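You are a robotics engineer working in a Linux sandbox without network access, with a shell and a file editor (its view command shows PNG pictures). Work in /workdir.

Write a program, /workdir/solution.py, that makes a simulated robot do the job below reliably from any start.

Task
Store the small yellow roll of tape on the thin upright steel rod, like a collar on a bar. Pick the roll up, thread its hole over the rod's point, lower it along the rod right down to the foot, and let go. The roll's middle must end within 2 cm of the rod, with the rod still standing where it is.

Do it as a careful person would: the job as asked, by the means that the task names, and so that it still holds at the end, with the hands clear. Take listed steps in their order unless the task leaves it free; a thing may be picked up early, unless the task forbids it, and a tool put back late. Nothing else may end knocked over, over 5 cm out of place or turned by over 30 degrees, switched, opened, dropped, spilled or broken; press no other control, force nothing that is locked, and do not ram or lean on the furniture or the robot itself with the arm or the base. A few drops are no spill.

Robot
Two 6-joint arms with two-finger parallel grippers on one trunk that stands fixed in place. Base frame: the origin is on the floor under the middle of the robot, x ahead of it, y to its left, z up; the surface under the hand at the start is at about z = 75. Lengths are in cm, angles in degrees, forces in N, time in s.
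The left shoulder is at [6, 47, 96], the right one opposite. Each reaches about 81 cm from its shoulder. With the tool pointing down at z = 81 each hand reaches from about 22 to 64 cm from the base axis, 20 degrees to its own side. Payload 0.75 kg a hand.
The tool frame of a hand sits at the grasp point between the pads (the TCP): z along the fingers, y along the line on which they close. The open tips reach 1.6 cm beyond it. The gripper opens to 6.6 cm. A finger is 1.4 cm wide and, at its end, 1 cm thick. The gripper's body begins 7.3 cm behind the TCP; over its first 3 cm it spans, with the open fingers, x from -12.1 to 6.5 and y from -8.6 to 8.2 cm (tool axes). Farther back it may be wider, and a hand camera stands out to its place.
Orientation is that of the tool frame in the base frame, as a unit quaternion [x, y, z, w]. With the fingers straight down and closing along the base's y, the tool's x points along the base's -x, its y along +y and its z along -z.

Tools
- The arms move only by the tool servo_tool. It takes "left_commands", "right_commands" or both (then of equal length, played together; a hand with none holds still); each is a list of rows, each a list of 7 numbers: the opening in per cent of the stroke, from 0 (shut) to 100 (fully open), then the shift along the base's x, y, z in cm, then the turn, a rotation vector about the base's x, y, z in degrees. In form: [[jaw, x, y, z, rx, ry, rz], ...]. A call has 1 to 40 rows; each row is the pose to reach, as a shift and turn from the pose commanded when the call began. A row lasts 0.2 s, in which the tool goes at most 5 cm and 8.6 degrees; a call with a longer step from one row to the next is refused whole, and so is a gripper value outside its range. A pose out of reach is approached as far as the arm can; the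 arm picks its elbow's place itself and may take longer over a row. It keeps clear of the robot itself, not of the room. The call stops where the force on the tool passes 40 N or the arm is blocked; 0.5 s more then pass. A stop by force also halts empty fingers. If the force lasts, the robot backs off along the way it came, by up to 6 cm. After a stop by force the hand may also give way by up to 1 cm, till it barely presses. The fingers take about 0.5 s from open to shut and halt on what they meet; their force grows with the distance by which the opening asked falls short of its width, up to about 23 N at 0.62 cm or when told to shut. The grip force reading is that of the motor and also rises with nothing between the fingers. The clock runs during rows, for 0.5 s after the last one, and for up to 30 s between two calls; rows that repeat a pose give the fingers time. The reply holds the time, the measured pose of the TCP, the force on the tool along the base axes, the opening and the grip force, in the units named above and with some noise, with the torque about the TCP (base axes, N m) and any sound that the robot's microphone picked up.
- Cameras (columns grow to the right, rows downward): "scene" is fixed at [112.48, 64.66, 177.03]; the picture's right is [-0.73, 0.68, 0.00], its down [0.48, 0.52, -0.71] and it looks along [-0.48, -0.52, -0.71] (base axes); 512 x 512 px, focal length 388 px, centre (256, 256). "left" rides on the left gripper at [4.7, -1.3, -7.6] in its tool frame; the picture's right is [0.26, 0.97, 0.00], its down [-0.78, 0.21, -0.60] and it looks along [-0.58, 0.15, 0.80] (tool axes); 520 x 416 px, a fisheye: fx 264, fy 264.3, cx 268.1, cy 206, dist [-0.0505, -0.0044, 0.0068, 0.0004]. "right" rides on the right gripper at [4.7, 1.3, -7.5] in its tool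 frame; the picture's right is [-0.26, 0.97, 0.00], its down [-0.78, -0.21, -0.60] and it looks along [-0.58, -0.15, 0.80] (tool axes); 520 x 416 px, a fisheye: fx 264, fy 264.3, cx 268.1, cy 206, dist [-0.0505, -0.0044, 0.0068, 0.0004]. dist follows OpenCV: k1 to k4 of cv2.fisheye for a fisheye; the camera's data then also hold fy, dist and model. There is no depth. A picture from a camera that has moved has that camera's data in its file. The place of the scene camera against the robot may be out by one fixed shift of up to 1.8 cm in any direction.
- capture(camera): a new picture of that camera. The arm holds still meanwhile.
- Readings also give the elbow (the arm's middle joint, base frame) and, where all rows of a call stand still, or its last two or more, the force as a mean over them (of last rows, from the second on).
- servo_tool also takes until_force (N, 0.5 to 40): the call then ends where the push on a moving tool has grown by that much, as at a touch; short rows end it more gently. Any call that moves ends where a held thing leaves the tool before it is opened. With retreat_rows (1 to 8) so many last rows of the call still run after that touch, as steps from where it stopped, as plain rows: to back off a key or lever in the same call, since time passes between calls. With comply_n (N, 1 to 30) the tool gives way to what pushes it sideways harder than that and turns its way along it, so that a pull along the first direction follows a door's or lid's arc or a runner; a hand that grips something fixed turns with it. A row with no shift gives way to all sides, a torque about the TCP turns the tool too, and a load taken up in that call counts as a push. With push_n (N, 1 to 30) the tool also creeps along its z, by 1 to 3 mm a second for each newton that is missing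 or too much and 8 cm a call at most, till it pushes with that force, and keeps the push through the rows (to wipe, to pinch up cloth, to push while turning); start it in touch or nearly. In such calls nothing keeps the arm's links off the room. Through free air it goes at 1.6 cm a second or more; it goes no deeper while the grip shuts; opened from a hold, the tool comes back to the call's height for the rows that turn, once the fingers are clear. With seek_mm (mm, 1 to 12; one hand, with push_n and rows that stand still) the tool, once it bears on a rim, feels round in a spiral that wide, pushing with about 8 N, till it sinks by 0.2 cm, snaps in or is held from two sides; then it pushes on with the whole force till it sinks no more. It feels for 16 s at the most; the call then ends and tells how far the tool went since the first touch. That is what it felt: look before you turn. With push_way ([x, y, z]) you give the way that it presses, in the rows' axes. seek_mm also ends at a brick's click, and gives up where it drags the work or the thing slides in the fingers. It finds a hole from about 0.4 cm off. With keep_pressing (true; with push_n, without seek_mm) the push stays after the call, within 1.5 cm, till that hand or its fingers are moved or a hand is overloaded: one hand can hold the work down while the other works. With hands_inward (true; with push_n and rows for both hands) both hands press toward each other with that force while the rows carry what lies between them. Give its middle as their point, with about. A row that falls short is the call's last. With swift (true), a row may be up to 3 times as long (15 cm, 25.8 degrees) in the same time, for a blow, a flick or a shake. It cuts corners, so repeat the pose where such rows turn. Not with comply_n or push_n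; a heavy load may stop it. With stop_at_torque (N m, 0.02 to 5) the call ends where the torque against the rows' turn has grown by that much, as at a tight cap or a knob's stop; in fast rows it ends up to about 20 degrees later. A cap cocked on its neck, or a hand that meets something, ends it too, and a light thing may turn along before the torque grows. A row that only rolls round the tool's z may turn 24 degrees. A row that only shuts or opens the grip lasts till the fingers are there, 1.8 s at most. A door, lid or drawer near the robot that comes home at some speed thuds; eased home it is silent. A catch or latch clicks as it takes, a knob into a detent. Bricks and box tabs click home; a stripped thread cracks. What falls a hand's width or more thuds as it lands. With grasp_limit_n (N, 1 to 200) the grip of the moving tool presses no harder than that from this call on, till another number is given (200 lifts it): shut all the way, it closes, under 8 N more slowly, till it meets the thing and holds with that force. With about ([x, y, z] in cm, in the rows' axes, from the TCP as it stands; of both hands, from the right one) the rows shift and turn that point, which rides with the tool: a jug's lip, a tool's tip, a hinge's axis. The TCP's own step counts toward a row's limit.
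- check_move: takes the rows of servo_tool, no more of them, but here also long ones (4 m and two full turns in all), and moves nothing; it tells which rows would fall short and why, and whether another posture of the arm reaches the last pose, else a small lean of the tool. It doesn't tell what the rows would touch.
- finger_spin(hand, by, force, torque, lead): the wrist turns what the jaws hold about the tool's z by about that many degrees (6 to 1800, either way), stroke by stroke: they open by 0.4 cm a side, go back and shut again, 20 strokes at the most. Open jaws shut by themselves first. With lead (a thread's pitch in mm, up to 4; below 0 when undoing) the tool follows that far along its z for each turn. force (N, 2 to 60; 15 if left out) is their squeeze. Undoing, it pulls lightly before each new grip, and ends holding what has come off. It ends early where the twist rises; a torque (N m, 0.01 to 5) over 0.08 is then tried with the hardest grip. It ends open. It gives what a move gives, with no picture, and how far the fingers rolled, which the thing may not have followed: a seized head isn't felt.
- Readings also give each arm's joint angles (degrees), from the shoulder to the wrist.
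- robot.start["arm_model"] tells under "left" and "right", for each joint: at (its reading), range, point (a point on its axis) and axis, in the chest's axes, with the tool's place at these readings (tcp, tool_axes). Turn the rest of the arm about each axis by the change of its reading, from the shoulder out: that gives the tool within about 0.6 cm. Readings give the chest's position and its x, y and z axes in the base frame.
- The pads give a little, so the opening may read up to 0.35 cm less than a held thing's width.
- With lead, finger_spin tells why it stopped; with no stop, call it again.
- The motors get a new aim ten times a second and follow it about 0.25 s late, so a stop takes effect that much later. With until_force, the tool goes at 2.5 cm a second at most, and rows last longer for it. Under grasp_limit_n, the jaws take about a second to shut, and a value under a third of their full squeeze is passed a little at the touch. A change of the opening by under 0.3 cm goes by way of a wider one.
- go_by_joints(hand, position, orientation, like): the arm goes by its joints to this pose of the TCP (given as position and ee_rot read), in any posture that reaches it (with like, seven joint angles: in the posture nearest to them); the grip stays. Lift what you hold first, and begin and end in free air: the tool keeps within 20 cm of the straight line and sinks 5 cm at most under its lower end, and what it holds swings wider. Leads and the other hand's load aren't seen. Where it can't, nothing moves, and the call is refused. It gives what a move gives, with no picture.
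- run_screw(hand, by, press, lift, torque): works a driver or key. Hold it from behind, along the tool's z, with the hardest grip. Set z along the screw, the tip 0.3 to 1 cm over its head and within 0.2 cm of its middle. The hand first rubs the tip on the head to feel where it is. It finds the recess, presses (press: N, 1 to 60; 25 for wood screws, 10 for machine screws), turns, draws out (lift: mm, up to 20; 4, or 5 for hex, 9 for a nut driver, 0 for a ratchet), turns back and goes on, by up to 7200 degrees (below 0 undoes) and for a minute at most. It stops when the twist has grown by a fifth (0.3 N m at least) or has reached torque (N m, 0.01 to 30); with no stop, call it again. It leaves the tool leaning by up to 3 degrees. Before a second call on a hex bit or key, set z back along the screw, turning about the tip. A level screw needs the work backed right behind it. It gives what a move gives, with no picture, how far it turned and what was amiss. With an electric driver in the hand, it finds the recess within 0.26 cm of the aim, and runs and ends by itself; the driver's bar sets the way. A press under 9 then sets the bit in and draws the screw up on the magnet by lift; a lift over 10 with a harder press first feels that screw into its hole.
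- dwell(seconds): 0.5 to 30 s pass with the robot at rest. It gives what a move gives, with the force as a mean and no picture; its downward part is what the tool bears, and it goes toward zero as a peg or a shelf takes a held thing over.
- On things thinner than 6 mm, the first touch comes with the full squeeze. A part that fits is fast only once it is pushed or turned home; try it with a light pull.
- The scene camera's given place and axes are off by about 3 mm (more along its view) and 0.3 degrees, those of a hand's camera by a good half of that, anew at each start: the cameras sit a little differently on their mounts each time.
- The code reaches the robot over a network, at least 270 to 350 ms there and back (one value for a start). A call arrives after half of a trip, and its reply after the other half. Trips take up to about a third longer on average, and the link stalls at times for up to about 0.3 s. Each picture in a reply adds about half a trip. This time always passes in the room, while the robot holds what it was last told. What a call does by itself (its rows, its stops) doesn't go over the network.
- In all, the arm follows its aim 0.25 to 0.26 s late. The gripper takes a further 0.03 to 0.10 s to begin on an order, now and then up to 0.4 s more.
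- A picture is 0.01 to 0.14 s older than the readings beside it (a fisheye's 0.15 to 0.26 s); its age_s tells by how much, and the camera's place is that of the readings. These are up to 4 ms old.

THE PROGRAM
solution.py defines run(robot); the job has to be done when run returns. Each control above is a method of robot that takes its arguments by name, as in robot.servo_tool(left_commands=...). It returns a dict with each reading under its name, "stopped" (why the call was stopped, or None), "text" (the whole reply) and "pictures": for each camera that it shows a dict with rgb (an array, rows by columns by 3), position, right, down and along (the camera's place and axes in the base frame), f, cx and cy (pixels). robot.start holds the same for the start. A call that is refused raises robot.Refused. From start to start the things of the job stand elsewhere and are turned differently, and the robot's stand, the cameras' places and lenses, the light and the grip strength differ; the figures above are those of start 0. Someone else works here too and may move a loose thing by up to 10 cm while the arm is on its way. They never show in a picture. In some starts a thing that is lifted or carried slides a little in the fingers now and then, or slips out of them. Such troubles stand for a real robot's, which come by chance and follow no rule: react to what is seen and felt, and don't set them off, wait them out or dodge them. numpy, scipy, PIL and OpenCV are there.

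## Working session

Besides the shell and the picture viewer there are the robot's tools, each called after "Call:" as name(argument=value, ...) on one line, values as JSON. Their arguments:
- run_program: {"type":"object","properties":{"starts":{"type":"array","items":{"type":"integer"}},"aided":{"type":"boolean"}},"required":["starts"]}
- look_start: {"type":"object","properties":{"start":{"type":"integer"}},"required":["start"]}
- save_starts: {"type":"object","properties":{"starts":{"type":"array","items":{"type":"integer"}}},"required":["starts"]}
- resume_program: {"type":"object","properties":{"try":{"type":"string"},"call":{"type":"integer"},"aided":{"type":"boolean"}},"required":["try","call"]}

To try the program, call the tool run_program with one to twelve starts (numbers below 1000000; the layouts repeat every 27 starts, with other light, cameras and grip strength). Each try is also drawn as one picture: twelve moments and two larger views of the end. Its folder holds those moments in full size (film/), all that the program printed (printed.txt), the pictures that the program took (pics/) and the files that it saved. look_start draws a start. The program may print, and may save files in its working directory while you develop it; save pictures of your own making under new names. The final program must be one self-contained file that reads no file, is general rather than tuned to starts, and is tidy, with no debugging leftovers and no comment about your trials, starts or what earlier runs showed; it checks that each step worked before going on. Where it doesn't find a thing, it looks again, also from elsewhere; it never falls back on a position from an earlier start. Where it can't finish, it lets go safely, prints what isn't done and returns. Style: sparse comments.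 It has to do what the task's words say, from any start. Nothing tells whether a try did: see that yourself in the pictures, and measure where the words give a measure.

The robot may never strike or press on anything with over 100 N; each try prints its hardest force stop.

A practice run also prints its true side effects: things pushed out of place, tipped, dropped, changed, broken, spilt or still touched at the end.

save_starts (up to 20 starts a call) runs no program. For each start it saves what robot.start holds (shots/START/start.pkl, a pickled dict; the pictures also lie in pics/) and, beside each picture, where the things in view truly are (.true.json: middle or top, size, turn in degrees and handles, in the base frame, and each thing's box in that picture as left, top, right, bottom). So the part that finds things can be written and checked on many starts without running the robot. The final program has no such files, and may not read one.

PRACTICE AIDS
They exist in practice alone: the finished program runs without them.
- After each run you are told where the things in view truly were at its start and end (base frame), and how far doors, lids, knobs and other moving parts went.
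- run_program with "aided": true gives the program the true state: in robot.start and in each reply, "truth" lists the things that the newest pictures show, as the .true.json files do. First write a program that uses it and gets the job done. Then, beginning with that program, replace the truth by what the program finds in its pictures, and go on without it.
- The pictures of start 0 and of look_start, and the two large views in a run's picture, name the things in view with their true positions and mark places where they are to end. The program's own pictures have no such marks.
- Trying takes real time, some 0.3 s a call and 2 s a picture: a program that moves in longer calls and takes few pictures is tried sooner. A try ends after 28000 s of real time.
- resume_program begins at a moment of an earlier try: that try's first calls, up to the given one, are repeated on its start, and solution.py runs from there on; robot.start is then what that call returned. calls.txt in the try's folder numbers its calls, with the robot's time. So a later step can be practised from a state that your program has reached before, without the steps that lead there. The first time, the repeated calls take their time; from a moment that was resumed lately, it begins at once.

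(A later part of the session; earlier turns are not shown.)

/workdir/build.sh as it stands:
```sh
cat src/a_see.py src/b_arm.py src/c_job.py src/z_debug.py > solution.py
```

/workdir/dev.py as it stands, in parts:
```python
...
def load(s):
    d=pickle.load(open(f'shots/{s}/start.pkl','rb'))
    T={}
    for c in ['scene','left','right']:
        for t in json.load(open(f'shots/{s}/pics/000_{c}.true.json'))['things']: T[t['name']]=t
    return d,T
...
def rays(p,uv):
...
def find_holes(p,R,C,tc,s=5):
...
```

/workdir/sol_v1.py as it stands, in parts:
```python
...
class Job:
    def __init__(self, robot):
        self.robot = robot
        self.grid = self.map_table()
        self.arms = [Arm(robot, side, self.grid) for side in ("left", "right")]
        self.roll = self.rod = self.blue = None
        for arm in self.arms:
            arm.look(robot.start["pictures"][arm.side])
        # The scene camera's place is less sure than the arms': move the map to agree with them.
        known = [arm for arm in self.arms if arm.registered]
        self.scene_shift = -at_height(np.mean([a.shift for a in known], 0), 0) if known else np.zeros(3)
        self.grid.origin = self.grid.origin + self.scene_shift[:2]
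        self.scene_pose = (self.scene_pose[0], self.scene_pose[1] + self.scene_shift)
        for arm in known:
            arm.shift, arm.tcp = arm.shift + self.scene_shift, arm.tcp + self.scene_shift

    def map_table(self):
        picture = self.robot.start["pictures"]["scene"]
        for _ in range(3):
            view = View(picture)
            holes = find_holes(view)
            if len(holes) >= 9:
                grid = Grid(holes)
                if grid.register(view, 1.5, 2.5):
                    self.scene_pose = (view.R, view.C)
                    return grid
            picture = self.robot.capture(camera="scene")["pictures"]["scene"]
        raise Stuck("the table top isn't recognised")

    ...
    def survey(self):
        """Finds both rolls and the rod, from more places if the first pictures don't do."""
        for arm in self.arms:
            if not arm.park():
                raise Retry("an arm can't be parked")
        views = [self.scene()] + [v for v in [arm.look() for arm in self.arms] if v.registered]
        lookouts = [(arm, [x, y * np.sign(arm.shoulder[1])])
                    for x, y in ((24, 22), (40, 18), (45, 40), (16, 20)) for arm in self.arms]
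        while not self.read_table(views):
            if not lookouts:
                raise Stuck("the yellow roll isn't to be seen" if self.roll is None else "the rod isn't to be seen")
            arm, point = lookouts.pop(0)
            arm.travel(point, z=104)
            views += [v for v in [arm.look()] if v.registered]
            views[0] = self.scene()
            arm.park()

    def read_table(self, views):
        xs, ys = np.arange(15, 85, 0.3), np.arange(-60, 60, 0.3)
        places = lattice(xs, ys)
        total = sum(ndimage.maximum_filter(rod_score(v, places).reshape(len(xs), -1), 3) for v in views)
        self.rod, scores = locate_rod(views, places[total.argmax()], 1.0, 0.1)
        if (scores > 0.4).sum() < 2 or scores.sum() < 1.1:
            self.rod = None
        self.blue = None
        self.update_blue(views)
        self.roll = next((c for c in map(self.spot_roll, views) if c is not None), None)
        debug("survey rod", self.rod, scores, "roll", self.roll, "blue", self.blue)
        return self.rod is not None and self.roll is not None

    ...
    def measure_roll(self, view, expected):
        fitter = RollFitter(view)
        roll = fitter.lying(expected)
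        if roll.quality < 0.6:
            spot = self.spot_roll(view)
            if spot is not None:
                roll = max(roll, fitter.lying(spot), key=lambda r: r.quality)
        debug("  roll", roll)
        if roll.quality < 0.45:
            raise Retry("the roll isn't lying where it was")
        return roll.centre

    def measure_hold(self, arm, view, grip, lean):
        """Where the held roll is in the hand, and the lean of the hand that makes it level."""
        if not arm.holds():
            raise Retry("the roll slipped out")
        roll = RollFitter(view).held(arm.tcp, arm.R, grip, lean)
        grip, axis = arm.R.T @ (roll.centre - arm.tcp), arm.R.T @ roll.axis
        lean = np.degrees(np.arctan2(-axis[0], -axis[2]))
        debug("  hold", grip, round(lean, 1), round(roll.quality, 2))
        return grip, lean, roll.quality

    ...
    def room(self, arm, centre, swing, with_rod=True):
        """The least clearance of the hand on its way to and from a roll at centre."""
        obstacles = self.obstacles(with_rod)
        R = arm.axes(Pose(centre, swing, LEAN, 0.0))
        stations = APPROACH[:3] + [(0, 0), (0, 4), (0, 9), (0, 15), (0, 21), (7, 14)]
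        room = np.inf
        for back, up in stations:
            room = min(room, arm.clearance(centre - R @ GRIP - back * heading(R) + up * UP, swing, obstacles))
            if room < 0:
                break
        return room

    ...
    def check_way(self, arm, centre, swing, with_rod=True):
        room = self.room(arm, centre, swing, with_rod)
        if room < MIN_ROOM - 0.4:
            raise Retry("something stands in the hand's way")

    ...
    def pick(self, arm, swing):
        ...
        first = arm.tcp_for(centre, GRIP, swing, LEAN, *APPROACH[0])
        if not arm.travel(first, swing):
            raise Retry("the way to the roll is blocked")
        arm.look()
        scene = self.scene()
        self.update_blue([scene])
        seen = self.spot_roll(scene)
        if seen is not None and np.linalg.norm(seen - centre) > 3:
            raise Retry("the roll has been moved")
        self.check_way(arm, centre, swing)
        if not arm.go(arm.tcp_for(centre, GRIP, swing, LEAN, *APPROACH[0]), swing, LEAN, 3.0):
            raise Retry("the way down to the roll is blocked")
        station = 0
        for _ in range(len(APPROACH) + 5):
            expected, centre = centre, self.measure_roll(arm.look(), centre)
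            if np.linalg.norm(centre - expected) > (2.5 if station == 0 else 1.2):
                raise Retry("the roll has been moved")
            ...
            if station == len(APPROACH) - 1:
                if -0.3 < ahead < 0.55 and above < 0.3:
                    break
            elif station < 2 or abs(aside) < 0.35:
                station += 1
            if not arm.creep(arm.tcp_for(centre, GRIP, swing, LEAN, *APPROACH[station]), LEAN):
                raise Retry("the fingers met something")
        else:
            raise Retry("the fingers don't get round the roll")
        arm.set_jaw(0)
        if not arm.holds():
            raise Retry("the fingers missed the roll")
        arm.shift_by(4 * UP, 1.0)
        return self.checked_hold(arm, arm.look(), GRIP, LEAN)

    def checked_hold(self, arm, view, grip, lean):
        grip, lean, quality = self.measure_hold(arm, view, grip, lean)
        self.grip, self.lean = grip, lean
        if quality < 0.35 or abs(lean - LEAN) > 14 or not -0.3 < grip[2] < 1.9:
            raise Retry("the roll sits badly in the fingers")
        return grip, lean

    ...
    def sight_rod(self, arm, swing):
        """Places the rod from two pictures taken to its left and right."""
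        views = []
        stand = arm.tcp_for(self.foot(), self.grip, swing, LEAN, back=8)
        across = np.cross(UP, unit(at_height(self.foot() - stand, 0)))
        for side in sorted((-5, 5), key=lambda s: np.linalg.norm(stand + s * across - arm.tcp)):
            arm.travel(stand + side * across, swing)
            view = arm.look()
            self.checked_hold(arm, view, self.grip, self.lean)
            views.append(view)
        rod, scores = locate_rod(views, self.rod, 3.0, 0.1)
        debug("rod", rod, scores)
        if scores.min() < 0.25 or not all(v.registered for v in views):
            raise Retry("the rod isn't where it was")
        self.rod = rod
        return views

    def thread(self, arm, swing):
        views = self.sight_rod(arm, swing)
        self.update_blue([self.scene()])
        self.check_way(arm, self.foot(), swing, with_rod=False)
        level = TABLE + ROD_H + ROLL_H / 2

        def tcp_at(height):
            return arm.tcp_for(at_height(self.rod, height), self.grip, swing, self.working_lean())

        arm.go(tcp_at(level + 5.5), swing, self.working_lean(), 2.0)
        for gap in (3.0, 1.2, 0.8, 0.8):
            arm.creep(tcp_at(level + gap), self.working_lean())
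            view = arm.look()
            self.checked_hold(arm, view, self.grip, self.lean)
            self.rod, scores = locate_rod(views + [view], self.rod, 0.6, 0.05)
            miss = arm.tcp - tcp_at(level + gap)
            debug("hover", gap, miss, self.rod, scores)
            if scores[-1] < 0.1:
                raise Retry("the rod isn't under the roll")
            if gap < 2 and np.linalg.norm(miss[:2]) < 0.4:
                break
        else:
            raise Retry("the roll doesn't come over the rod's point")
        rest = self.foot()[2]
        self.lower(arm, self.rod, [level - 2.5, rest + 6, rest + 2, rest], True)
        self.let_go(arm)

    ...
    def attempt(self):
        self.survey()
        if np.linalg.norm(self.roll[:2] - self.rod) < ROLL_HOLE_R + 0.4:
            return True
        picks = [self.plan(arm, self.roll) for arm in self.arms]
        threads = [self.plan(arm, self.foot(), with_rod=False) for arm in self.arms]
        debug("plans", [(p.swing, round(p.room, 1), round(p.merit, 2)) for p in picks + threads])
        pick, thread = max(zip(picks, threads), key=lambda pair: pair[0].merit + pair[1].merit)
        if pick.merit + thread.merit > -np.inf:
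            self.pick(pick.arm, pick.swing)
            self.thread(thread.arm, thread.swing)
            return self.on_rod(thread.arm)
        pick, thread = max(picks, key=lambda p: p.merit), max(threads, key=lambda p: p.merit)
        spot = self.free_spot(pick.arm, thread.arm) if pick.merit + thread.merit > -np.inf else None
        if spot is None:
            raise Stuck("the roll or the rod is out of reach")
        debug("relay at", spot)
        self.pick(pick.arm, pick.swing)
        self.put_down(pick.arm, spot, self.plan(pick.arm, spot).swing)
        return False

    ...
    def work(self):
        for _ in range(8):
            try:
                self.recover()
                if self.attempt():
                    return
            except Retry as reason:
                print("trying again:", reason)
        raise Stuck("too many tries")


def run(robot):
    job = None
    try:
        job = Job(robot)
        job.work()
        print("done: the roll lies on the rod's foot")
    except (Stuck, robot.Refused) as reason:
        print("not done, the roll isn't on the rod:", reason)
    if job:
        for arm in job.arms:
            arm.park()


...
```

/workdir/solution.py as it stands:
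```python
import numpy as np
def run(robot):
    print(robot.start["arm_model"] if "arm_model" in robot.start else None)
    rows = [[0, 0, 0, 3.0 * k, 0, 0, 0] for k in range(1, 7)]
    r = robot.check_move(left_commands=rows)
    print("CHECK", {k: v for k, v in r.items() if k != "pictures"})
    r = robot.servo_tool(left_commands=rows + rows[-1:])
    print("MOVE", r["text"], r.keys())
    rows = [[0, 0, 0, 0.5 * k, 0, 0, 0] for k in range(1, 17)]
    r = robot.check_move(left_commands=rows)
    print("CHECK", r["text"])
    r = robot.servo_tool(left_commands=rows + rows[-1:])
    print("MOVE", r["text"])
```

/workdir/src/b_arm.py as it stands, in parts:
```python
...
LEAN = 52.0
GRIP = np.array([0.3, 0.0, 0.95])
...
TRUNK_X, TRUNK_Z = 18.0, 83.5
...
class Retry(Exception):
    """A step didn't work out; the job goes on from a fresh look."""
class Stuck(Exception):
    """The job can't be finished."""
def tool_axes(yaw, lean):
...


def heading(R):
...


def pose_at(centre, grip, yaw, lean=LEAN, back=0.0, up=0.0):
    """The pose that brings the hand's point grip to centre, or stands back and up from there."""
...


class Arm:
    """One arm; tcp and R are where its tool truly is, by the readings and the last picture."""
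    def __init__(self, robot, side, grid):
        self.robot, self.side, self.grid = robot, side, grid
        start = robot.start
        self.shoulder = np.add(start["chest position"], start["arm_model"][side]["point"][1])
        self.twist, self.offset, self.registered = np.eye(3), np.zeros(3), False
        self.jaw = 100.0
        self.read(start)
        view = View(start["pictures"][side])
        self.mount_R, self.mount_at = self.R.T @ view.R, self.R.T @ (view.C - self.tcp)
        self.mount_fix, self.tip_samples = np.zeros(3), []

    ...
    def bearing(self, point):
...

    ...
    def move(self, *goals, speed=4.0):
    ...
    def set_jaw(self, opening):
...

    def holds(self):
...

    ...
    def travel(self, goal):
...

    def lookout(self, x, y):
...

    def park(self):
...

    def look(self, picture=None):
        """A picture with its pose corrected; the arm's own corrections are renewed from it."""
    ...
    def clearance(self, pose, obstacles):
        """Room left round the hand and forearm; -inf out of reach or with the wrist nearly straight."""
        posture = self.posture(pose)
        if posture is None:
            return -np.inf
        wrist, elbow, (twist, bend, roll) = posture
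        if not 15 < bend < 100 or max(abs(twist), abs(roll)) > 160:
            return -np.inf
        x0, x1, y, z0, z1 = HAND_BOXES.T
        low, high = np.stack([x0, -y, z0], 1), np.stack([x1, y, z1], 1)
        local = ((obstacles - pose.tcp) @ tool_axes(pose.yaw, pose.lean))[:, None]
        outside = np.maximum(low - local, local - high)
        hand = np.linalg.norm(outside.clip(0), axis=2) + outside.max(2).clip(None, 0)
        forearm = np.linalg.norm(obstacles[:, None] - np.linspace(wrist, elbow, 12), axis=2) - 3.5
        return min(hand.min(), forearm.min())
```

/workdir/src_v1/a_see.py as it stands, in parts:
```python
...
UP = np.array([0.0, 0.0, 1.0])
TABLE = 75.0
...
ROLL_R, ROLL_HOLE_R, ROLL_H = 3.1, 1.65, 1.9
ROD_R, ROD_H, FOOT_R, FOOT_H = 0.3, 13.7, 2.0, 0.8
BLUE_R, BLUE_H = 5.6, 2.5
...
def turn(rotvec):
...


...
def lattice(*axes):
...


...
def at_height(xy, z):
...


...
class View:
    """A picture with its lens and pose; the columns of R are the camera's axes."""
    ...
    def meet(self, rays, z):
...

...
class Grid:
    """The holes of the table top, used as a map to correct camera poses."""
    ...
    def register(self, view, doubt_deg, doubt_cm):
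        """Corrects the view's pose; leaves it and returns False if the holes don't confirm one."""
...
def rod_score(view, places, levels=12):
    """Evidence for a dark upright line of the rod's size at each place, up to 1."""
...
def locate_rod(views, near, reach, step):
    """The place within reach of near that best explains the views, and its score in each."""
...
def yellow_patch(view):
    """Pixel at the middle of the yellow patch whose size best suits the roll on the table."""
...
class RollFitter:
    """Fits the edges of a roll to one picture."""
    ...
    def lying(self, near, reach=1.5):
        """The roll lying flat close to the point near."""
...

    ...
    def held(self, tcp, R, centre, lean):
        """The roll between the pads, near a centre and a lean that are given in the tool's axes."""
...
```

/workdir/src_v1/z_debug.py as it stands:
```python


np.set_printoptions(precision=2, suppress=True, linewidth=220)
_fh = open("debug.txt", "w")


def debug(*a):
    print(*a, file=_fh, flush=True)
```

```bash
cd /workdir && sed -i 's/max(abs(twist), abs(roll)) > 160/max(abs(twist), abs(roll)) > 165/' src/b_arm.py && cat > src/c_job.py <<'EOF'


# ---------------------------------------------------------------- the job

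Plan = namedtuple("Plan", "arm yaw merit")

# Stations on the way to the roll, as (back, up) from the grip. The later ones lie on one
# line, so that no joint turns back and friction keeps the arm's lag the same.
APPROACH = [(7.0, 8.0), (4.6, 3.0), (2.4, 1.4), (1.0, 0.55), (0.0, 0.0)]
# Headings measured from the line shoulder-roll. Along that line itself the wrist would
# pass through its straight position, where the arm can't follow.
SWINGS = [s * a for a in range(20, 126, 7) for s in (-1, 1)]
MIN_ROOM, AMPLE_ROOM = 0.7, 2.2


class Job:
    def __init__(self, robot):
        self.robot = robot
        self.grid = self.map_table()
        self.arms = [Arm(robot, side, self.grid) for side in ("left", "right")]
        self.roll = self.rod = self.blue = None
        self.grip, self.lean = GRIP, LEAN
        for arm in self.arms:
            arm.look(robot.start["pictures"][arm.side])
        # The scene camera's place is less sure than the arms': move the map to agree with them.
        known = [arm for arm in self.arms if arm.registered]
        shift = -at_height(np.mean([a.offset for a in known], 0), 0) if known else np.zeros(3)
        self.grid.origin = self.grid.origin + shift[:2]
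        self.scene_pose = (self.scene_pose[0], self.scene_pose[1] + shift)
        for arm in known:
            arm.offset, arm.tcp = arm.offset + shift, arm.tcp + shift

    def map_table(self):
        picture = self.robot.start["pictures"]["scene"]
        for _ in range(3):
            view = View(picture)
            holes = find_holes(view)
            if len(holes) >= 9:
                grid = Grid(holes)
                if grid.register(view, 1.5, 2.5):
                    self.scene_pose = (view.R, view.C)
                    return grid
            picture = self.robot.capture(camera="scene")["pictures"]["scene"]
        raise Stuck("the table top isn't recognised")

    def scene(self):
        view = View(self.robot.capture(camera="scene")["pictures"]["scene"])
        view.R, view.C = self.scene_pose
        return view

    # ------------------------------------------------------------ looking

    def survey(self):
        """Finds both rolls and the rod, from more places if the first pictures don't do."""
        for arm in self.arms:
            arm.park()
        views = [self.scene()] + [v for v in [arm.look() for arm in self.arms] if v.registered]
        lookouts = [(arm, x, y) for x, y in ((24, 22), (40, 18), (45, 40), (16, 20)) for arm in self.arms]
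        while not self.read_table(views):
            if not lookouts:
                raise Stuck("the yellow roll isn't to be seen" if self.roll is None else "the rod isn't to be seen")
            arm, x, y = lookouts.pop(0)
            arm.lookout(x, y)
            views += [v for v in [arm.look()] if v.registered]
            arm.park()
            views[0] = self.scene()

    def read_table(self, views):
        xs, ys = np.arange(15, 85, 0.3), np.arange(-60, 60, 0.3)
        places = lattice(xs, ys)
        total = sum(ndimage.maximum_filter(rod_score(v, places).reshape(len(xs), -1), 3) for v in views)
        self.rod, scores = locate_rod(views, places[total.argmax()], 1.0, 0.1)
        if (scores > 0.3).sum() < 2 or scores.clip(0).sum() < 1.1:
            self.rod = None
        self.blue = None
        self.update_blue(views)
        self.roll = next((c for c in map(self.spot_roll, views) if c is not None), None)
        debug("survey rod", self.rod, scores, "roll", self.roll, "blue", self.blue)
        return self.rod is not None and self.roll is not None

    def update_blue(self, views):
        place, score = max(map(find_blue_roll, views), key=lambda found: found[1])
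        if score > (0.1 if self.blue is None else 0.13):
            self.blue = place

    @staticmethod
    def spot_roll(view):
        pixel = yellow_patch(view)
        return None if pixel is None else view.meet(view.rays(pixel), TABLE + ROLL_H / 2)

    def measure_roll(self, view, expected):
        fitter = RollFitter(view)
        roll = fitter.lying(expected)
        if roll.quality < 0.6:
            spot = self.spot_roll(view)
            if spot is not None:
                roll = max(roll, fitter.lying(spot), key=lambda r: r.quality)
        debug("  roll", roll.centre, round(roll.quality, 2))
        if roll.quality < 0.45:
            raise Retry("the roll isn't lying where it was")
        return roll.centre

    def measure_hold(self, arm, strict=True):
        """Renews where the held roll is in the hand, and the lean of the hand that makes it level."""
        view = arm.look()
        if not arm.holds():
            raise Retry("the roll slipped out")
        roll = RollFitter(view).held(arm.tcp, arm.R, self.grip, self.lean)
        if roll.quality > 0.35:
            axis = arm.R.T @ roll.axis
            self.grip, self.lean = arm.R.T @ (roll.centre - arm.tcp), np.degrees(np.arctan2(-axis[0], -axis[2]))
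        debug("  hold", self.grip, round(self.lean, 1), round(roll.quality, 2))
        if strict and (roll.quality <= 0.35 or abs(self.lean - LEAN) > 14 or not -0.3 < self.grip[2] < 1.9):
            raise Retry("the roll sits badly in the fingers")
        return view

    # ------------------------------------------------------------ planning

    def obstacles(self, with_rod):
        circle = turn(np.arange(0, 360, 10)[:, None] * UP)[:, :2, 0]
        points = [lattice([TRUNK_X - 6, TRUNK_X - 3, TRUNK_X], np.arange(-60, 61, 1.5), [TRUNK_Z - 4, TRUNK_Z])]
        if self.blue is not None:
            points += [at_height(self.blue + r * circle, TABLE + h)
                       for r, h in ((BLUE_R, BLUE_H), (BLUE_R, 1.0), (BLUE_R / 2, BLUE_H))]
        if with_rod:
            points += [at_height(self.rod + r * circle[::3], TABLE + h)
                       for r, h in [(FOOT_R, FOOT_H)] + [(ROD_R, h) for h in np.linspace(1, ROD_H, 11)]]
        return np.vstack(points)

    def room(self, arm, centre, yaw, with_rod=True):
        """The least clearance of the hand on its way to and from a roll at centre."""
        obstacles = self.obstacles(with_rod)
        stations = [(0, 0)] + APPROACH[:3] + [(0, 4), (0, 9), (0, 15), (0, 22), (7, 14)]
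        poses = [pose_at(centre, GRIP, yaw, LEAN, *station) for station in stations]
        room = np.inf
        for pose in poses + [arm.above(poses[k].tcp, yaw) for k in (0, 1)]:
            room = min(room, arm.clearance(pose, obstacles))
            if room < 0:
                break
        return room

    def plan(self, arm, centre, with_rod=True):
        best = Plan(arm, 0.0, -np.inf)
        stretch = max(np.linalg.norm((centre - arm.shoulder)[:2]) - 62, 0)
        for swing in SWINGS:
            cost = 0.008 * abs(swing) + 0.02 * stretch
            if AMPLE_ROOM - cost <= best.merit:
                break
            yaw = arm.bearing(centre) + swing
            room = min(self.room(arm, centre, yaw, with_rod), AMPLE_ROOM)
            if room >= MIN_ROOM and room - cost > best.merit:
                best = Plan(arm, yaw, room - cost)
        return best

    def foot(self):
        return at_height(self.rod, TABLE + FOOT_H + ROLL_H / 2)

    def free_spot(self, *arms):
        """A clear place on the table where each of these arms can put the roll down or take it up."""
        spots = at_height(lattice(np.arange(32, 57, 3.0), np.arange(-30, 31, 3.0)), TABLE + ROLL_H / 2)
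        things = [(self.rod, FOOT_R)] + [(self.blue, BLUE_R)] * (self.blue is not None)

        def merit(spot):
            clear = min(np.linalg.norm(spot[:2] - place) - radius for place, radius in things)
            awkward = max(abs(np.linalg.norm((spot - arm.shoulder)[:2]) - 52) for arm in arms)
            return min(clear, spot[0] - TRUNK_X - 8, 14) - 0.2 * awkward

        for spot in sorted(spots, key=merit, reverse=True)[:40]:
            if all(self.plan(arm, spot).merit > 1 for arm in arms):
                return spot
        raise Stuck("there is no free place to put the roll down")

    def check_way(self, arm, centre, yaw, with_rod=True):
        if self.room(arm, centre, yaw, with_rod) < MIN_ROOM - 0.4:
            raise Retry("something stands in the hand's way")

    # ------------------------------------------------------------ steps

    def pick(self, arm, yaw):
        centre = self.roll

        def station(number):
            return pose_at(centre, GRIP, yaw, LEAN, *APPROACH[number])

        arm.travel(arm.above(station(0).tcp, yaw))
        arm.look()
        scene = self.scene()
        self.update_blue([scene])
        seen = self.spot_roll(scene)
        if seen is not None and np.linalg.norm(seen - centre) > 3:
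            raise Retry("the roll has been moved")
        self.check_way(arm, centre, yaw)
        arm.move(station(0), speed=3.0)
        at = 0
        for _ in range(len(APPROACH) + 5):
            expected, centre = centre, self.measure_roll(arm.look(), centre)
            if np.linalg.norm(centre - expected) > (2.5 if at == 0 else 1.2):
                raise Retry("the roll has been moved")
            self.check_way(arm, centre, yaw)
            miss = arm.tcp + arm.R @ GRIP - station(at).tcp - tool_axes(yaw, LEAN) @ GRIP
            ahead, aside, above = miss @ heading(arm.R), miss @ arm.R[:, 1], miss[2]
            debug(f"station {at} miss {ahead:.2f} {aside:.2f} {above:.2f}")
            if at == len(APPROACH) - 1:
                if -0.3 < ahead < 0.55 and above < 0.3:
                    break
            elif at < 2 or abs(aside) < 0.35:
                at += 1
            if at < 3:
                arm.move(station(at), speed=1.0)
            else:
                arm.shift(station(at).tcp + (tool_axes(yaw, LEAN) - arm.R) @ GRIP - arm.tcp)
        else:
            raise Retry("the fingers don't get round the roll")
        arm.set_jaw(0)
        if not arm.holds():
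            raise Retry("the fingers missed the roll")
        self.grip, self.lean = GRIP, LEAN
        arm.shift(5 * UP)
        self.measure_hold(arm)

    def carrying(self, place, height, yaw):
        """The pose that holds the roll about level there, and keeps the rod's point off the hand's body."""
        least = np.degrees(np.arccos((self.grip[2] + 6.7) / (ROD_H - FOOT_H - ROLL_H / 2)))
        return pose_at(at_height(place, height), self.grip, yaw, float(np.clip(max(self.lean, least), 49, 56)))

    def lower(self, arm, place, heights, yaw):
        """Lowers the held roll over place through these heights of its middle; it rests at the last."""
        for height in heights:
            arm.move(self.carrying(place, height, yaw), speed=1.0)
            self.measure_hold(arm, strict=False)
            debug("lower", height, arm.tcp + arm.R @ self.grip - at_height(place, height))
        for _ in range(3):
            before = arm.tcp[2]
            gap = (arm.tcp + arm.R @ self.grip)[2] - heights[-1]
            if gap < 0.08:
                return
            arm.shift(-min(gap + 0.1, 1.0) * UP, 0.5)
            if before - arm.tcp[2] < 0.3 * gap:
                break
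        if (arm.tcp + arm.R @ self.grip)[2] - heights[-1] > 1.2:
            raise Retry("the roll doesn't come down")

    def let_go(self, arm):
        arm.set_jaw(100)
        back = -heading(arm.R)
        arm.shift(4.5 * UP + 1.0 * back, 0.8)
        arm.shift(6 * UP + 6 * back, 2.0)

    def put_down(self, arm, spot):
        yaw = self.plan(arm, spot).yaw
        arm.travel(arm.above(self.carrying(spot, spot[2], yaw).tcp, yaw))
        self.measure_hold(arm, strict=False)
        self.update_blue([self.scene()])
        self.check_way(arm, spot, yaw)
        arm.move(self.carrying(spot, spot[2] + 8, yaw), speed=2.0)
        self.measure_hold(arm, strict=False)
        self.lower(arm, spot, spot[2] + np.array([2.0, 0.0]), yaw)
        self.let_go(arm)

    def sight_rod(self, arm, yaw):
        """Places the rod from two pictures taken to its left and right."""
        views = []
        stand = pose_at(self.foot(), self.grip, yaw, back=8).tcp
        across = tool_axes(yaw, LEAN)[:, 1]
        for side in sorted((-5, 5), key=lambda s: np.linalg.norm(stand + s * across - arm.tcp)):
            arm.travel(arm.above(stand + side * across, yaw))
            views.append(self.measure_hold(arm))
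        rod, scores = locate_rod(views, self.rod, 3.0, 0.1)
        debug("rod", rod, scores)
        if scores.min() < 0.25 or not all(v.registered for v in views):
            raise Retry("the rod isn't where it was")
        self.rod = rod
        return views

    def thread(self, arm, yaw):
        views = self.sight_rod(arm, yaw)
        self.update_blue([self.scene()])
        self.check_way(arm, self.foot(), yaw, with_rod=False)
        level, rest = TABLE + ROD_H + ROLL_H / 2, self.foot()[2]
        arm.move(self.carrying(self.rod, level + 6, yaw), speed=2.0)
        for gap in (3.0, 1.2, 0.8, 0.8):
            arm.move(self.carrying(self.rod, level + gap, yaw), speed=1.0)
            self.rod, scores = locate_rod(views + [self.measure_hold(arm)], self.rod, 0.6, 0.05)
            miss = arm.tcp + arm.R @ self.grip - at_height(self.rod, level + gap)
            debug("hover", gap, miss, self.rod, scores)
            if scores[-1] < 0.1:
                raise Retry("the rod isn't under the roll")
            if gap < 2 and np.linalg.norm(miss[:2]) < 0.4:
                break
        else:
            raise Retry("the roll doesn't come over the rod's point")
        self.lower(arm, self.rod, [level - 2.5, rest + 6, rest + 2, rest], yaw)
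        self.let_go(arm)

    def on_rod(self, arm):
        fitter = RollFitter(arm.look())
        roll = fitter.lying(self.foot())
        debug("end", roll, self.rod)
        return roll.quality > 0.4 and np.linalg.norm(roll.centre[:2] - self.rod) < ROLL_HOLE_R

    def attempt(self):
        self.survey()
        if np.linalg.norm(self.roll[:2] - self.rod) < ROLL_HOLE_R + 0.4:
            return True
        picks = [self.plan(arm, self.roll) for arm in self.arms]
        threads = [self.plan(arm, self.foot(), with_rod=False) for arm in self.arms]
        debug("plans", [(round(p.yaw - p.arm.bearing(c)), round(float(p.merit), 2)) for p, c in zip(picks + threads, [self.roll] * 2 + [self.rod] * 2)])
        pick, thread = max(zip(picks, threads), key=lambda pair: pair[0].merit + pair[1].merit)
        if pick.merit + thread.merit > -np.inf:
            self.pick(pick.arm, pick.yaw)
            self.thread(thread.arm, thread.yaw)
            return self.on_rod(thread.arm)
        pick, thread = max(picks, key=lambda p: p.merit), max(threads, key=lambda p: p.merit)
        if pick.merit + thread.merit == -np.inf:
            raise Stuck("the roll or the rod is out of reach")
        spot = self.free_spot(pick.arm, thread.arm)
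        debug("relay at", spot)
        self.pick(pick.arm, pick.yaw)
        self.put_down(pick.arm, spot)
        return False

    def recover(self):
        for arm in self.arms:
            if arm.holds():
                self.put_down(arm, self.free_spot(arm))
            elif arm.jaw == 0:
                arm.set_jaw(100)
            if arm.tcp[2] < TABLE + 5:
                arm.shift(5 * UP - 2 * heading(arm.R))

    def work(self):
        for _ in range(8):
            try:
                self.recover()
                if self.attempt():
                    return
            except Retry as reason:
                print("trying again:", reason)
                debug("RETRY", reason)
        raise Stuck("too many tries")


def run(robot):
    job = None
    try:
        job = Job(robot)
        job.work()
        print("done: the roll lies on the rod's foot")
    except (Stuck, robot.Refused) as reason:
        print("not done, the roll isn't on the rod:", reason)
    if job:
        for arm in job.arms:
            arm.park()
EOF
sh build.sh; cat > t11.py <<'EOF'
from solution import *
from dev import load
import time
class R: pass
for s in range(27):
    d,T=load(s);r=R();r.start=d
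    j=Job.__new__(Job); j.arms=[Arm(r,h,None) for h in ('left','right')]
    j.roll=np.array(T['insulating tape']['centre']);j.rod=np.array(T['thin pointed rod']['centre'][:2]);j.blue=np.array(T['masking tape']['centre'][:2])
    t=time.time()
    picks=[j.plan(a,j.roll) for a in j.arms];th=[j.plan(a,j.foot(),False) for a in j.arms]
    f=lambda p,c:'   ---   ' if p.merit==-np.inf else f"{p.yaw-p.arm.bearing(c):4.0f} {p.merit:4.1f}"
    print(s,j.roll[:2],j.rod,j.blue,'| pick',*[f(p,j.roll) for p in picks],'| thread',*[f(p,j.rod) for p in th],j.free_spot(*j.arms),round(time.time()-t,1))
EOF
python t11.py
```

```text
0 [ 38.8 -26.1] [50.5 13.7] [ 56.  -33.7] | pick    ---      41  1.9 | thread  -20  2.0    ---    [41.    0.   75.95] 0.2
1 [ 37.  -28.5] [41.8  5.9] [ 51.  -38.7] | pick    ---     -90  1.5 | thread  -20  2.0  -20  2.0 [ 41.   -12.    75.95] 0.5
2 [31.4 15.5] [41.7 15. ] [51.  -8.3] | pick  -34  1.9   20  1.9 | thread  -20  2.0    ---    [38.    3.   75.95] 0.7
3 [25.2 -7.3] [58.  16.2] [ 41.3 -17.5] | pick  -62  1.7    ---    | thread  -20  2.0    ---    [41.    3.   75.95] 0.6
4 [22.4 -2. ] [55.  21.1] [ 51.  -20.3] | pick  -83  0.9   90  1.2 | thread  -20  2.0    ---    [41.    0.   75.95] 0.6
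5 [31.1 10.3] [50.4  7.9] [46.  -2.8] | pick  -27  2.0   20  1.4 | thread  -27  2.0    ---    [38.   15.   75.95] 0.8
6 [45.6 -6.8] [48.5  7.9] [ 51.  -29.7] | pick   20  1.9  -20  2.0 | thread  -20  2.0  -20  1.9 [41.   -6.   75.95] 0.2
7 [29.1 -6.6] [54.7 24.5] [ 51.5 -26.8] | pick  -27  2.0   34  1.9 | thread  -20  2.0    ---    [41.    0.   75.95] 0.3Traceback (most recent call last):
  File "/workdir/t11.py", line 8, in <module>
    j.roll=np.array(T['insulating tape']['centre']);j.rod=np.array(T['thin pointed rod']['centre'][:2]);j.blue=np.array(T['masking tape']['centre'][:2])
                                                                                                                        ~^^^^^^^^^^^^^^^^
KeyError: 'masking tape'
```

```bash
cd /workdir && sed -i "s/j.blue=np.array(T\['masking tape'\]\['centre'\]\[:2\])/j.blue=np.array(T['masking tape']['centre'][:2]) if 'masking tape' in T else None/; s/range(27)/range(8,27)/" t11.py && python t11.py
```

```text
8 [45.  -3.1] [57.9 16.8] None | pick  -20  2.0  -20  2.0 | thread  -20  2.0    ---    [41.    0.   75.95] 0.2
9 [39.8  7. ] [63.2 13.6] [56.  -8.7] | pick  -20  2.0  -20  2.0 | thread  -20  2.0    ---    [41.    6.   75.95] 0.2
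10 [40.   2.1] [40.6 28.6] [ 49.4 -22. ] | pick  -20  2.0  -20  2.0 | thread  -34  1.9    ---    [41.    0.   75.95] 0.2
11 [ 35.  -18.3] [47.9 16.7] [ 51.5 -29.2] | pick    ---      34  1.9 | thread  -20  2.0    ---    [41.    0.   75.95] 0.4Traceback (most recent call last):
  File "/workdir/t11.py", line 12, in <module>
    print(s,j.roll[:2],j.rod,j.blue,'| pick',*[f(p,j.roll) for p in picks],'| thread',*[f(p,j.rod) for p in th],j.free_spot(*j.arms),round(time.time()-t,1))
                                                                                                                ~~~~~~~~~~~^^^^^^^^^
  File "/workdir/solution.py", line 719, in free_spot
    raise Stuck("there is no free place to put the roll down")
solution.Stuck: there is no free place to put the roll down
```

Call:
run_program(starts=[9,18,2,0])

```text
start 9: the program ran to its end; ended at 102 s after 51 calls; force stops 0; side effects: none; picture: runs/006_start9/film.png
truly, at the start (base frame, cm): insulating tape middle [39.8, 7.0, 75.9], turned 6.0 degrees; welding table top top [65.0, 0.0, 75.0], turned -90.0 degrees; thin pointed rod middle [63.2, 13.6, 81.9], turned -90.0 degrees; masking tape middle [56.0, -8.7, 76.2], turned -90.0 degrees
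truly, at the end (base frame, cm): insulating tape middle [63.4, 13.4, 76.7], turned 27.0 degrees; welding table top top [65.0, 0.0, 75.0], turned -90.0 degrees
done: the roll lies on the rod's foot

start 18: the program ran to its end; ended at 89 s after 48 calls; force stops 0; side effects: none; picture: runs/006_start18/film.png
truly, at the start (base frame, cm): insulating tape middle [42.2, 14.3, 75.9], turned 81.0 degrees; welding table top top [60.0, 0.0, 75.0], turned -90.0 degrees; masking tape middle [51.0, -8.2, 76.2], turned -90.0 degrees; thin pointed rod middle [52.6, 18.5, 81.9], turned -90.0 degrees
truly, at the end (base frame, cm): insulating tape middle [52.9, 18.0, 76.7], turned 91.0 degrees; welding table top top [60.0, 0.0, 75.0], turned -90.0 degrees; thin pointed rod middle [52.6, 18.5, 81.8], turned -90.0 degrees
done: the roll lies on the rod's foot

start 2: the program ran to its end; ended at 120 s after 60 calls; force stops 0; side effects: none; picture: runs/006_start2/film.png
truly, at the start (base frame, cm): insulating tape middle [31.4, 15.5, 75.9], turned 26.0 degrees; welding table top top [60.0, 0.0, 75.0], turned -90.0 degrees; thin pointed rod middle [41.7, 15.0, 81.9], turned -90.0 degrees; masking tape middle [51.0, -8.3, 76.2], turned -90.0 degrees
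truly, at the end (base frame, cm): insulating tape middle [42.0, 14.8, 76.7], turned 88.0 degrees; welding table top top [60.0, 0.0, 75.0], turned -90.0 degrees; thin pointed rod middle [41.7, 15.0, 81.8], turned -90.0 degrees
trying again: the roll has been moved
done: the roll lies on the rod's foot

start 0: the program ran to its end; ended at 154 s after 82 calls; force stops 0; side effects: none; picture: runs/006_start0/film.png
truly, at the start (base frame, cm): insulating tape middle [38.8, -26.1, 75.9], turned 80.0 degrees; welding table top top [65.0, 5.0, 75.0], turned -90.0 degrees; thin pointed rod middle [50.5, 13.7, 81.9], turned -90.0 degrees; masking tape middle [56.0, -33.7, 76.2], turned -90.0 degrees
truly, at the end (base frame, cm): insulating tape middle [50.8, 13.5, 76.7], turned 58.0 degrees; welding table top top [65.0, 5.0, 75.0], turned -90.0 degrees; masking tape middle [56.0, -33.7, 76.2], turned -90.0 degrees; thin pointed rod middle [50.5, 13.7, 81.8], turned -90.0 degrees
done: the roll lies on the rod's foot
```

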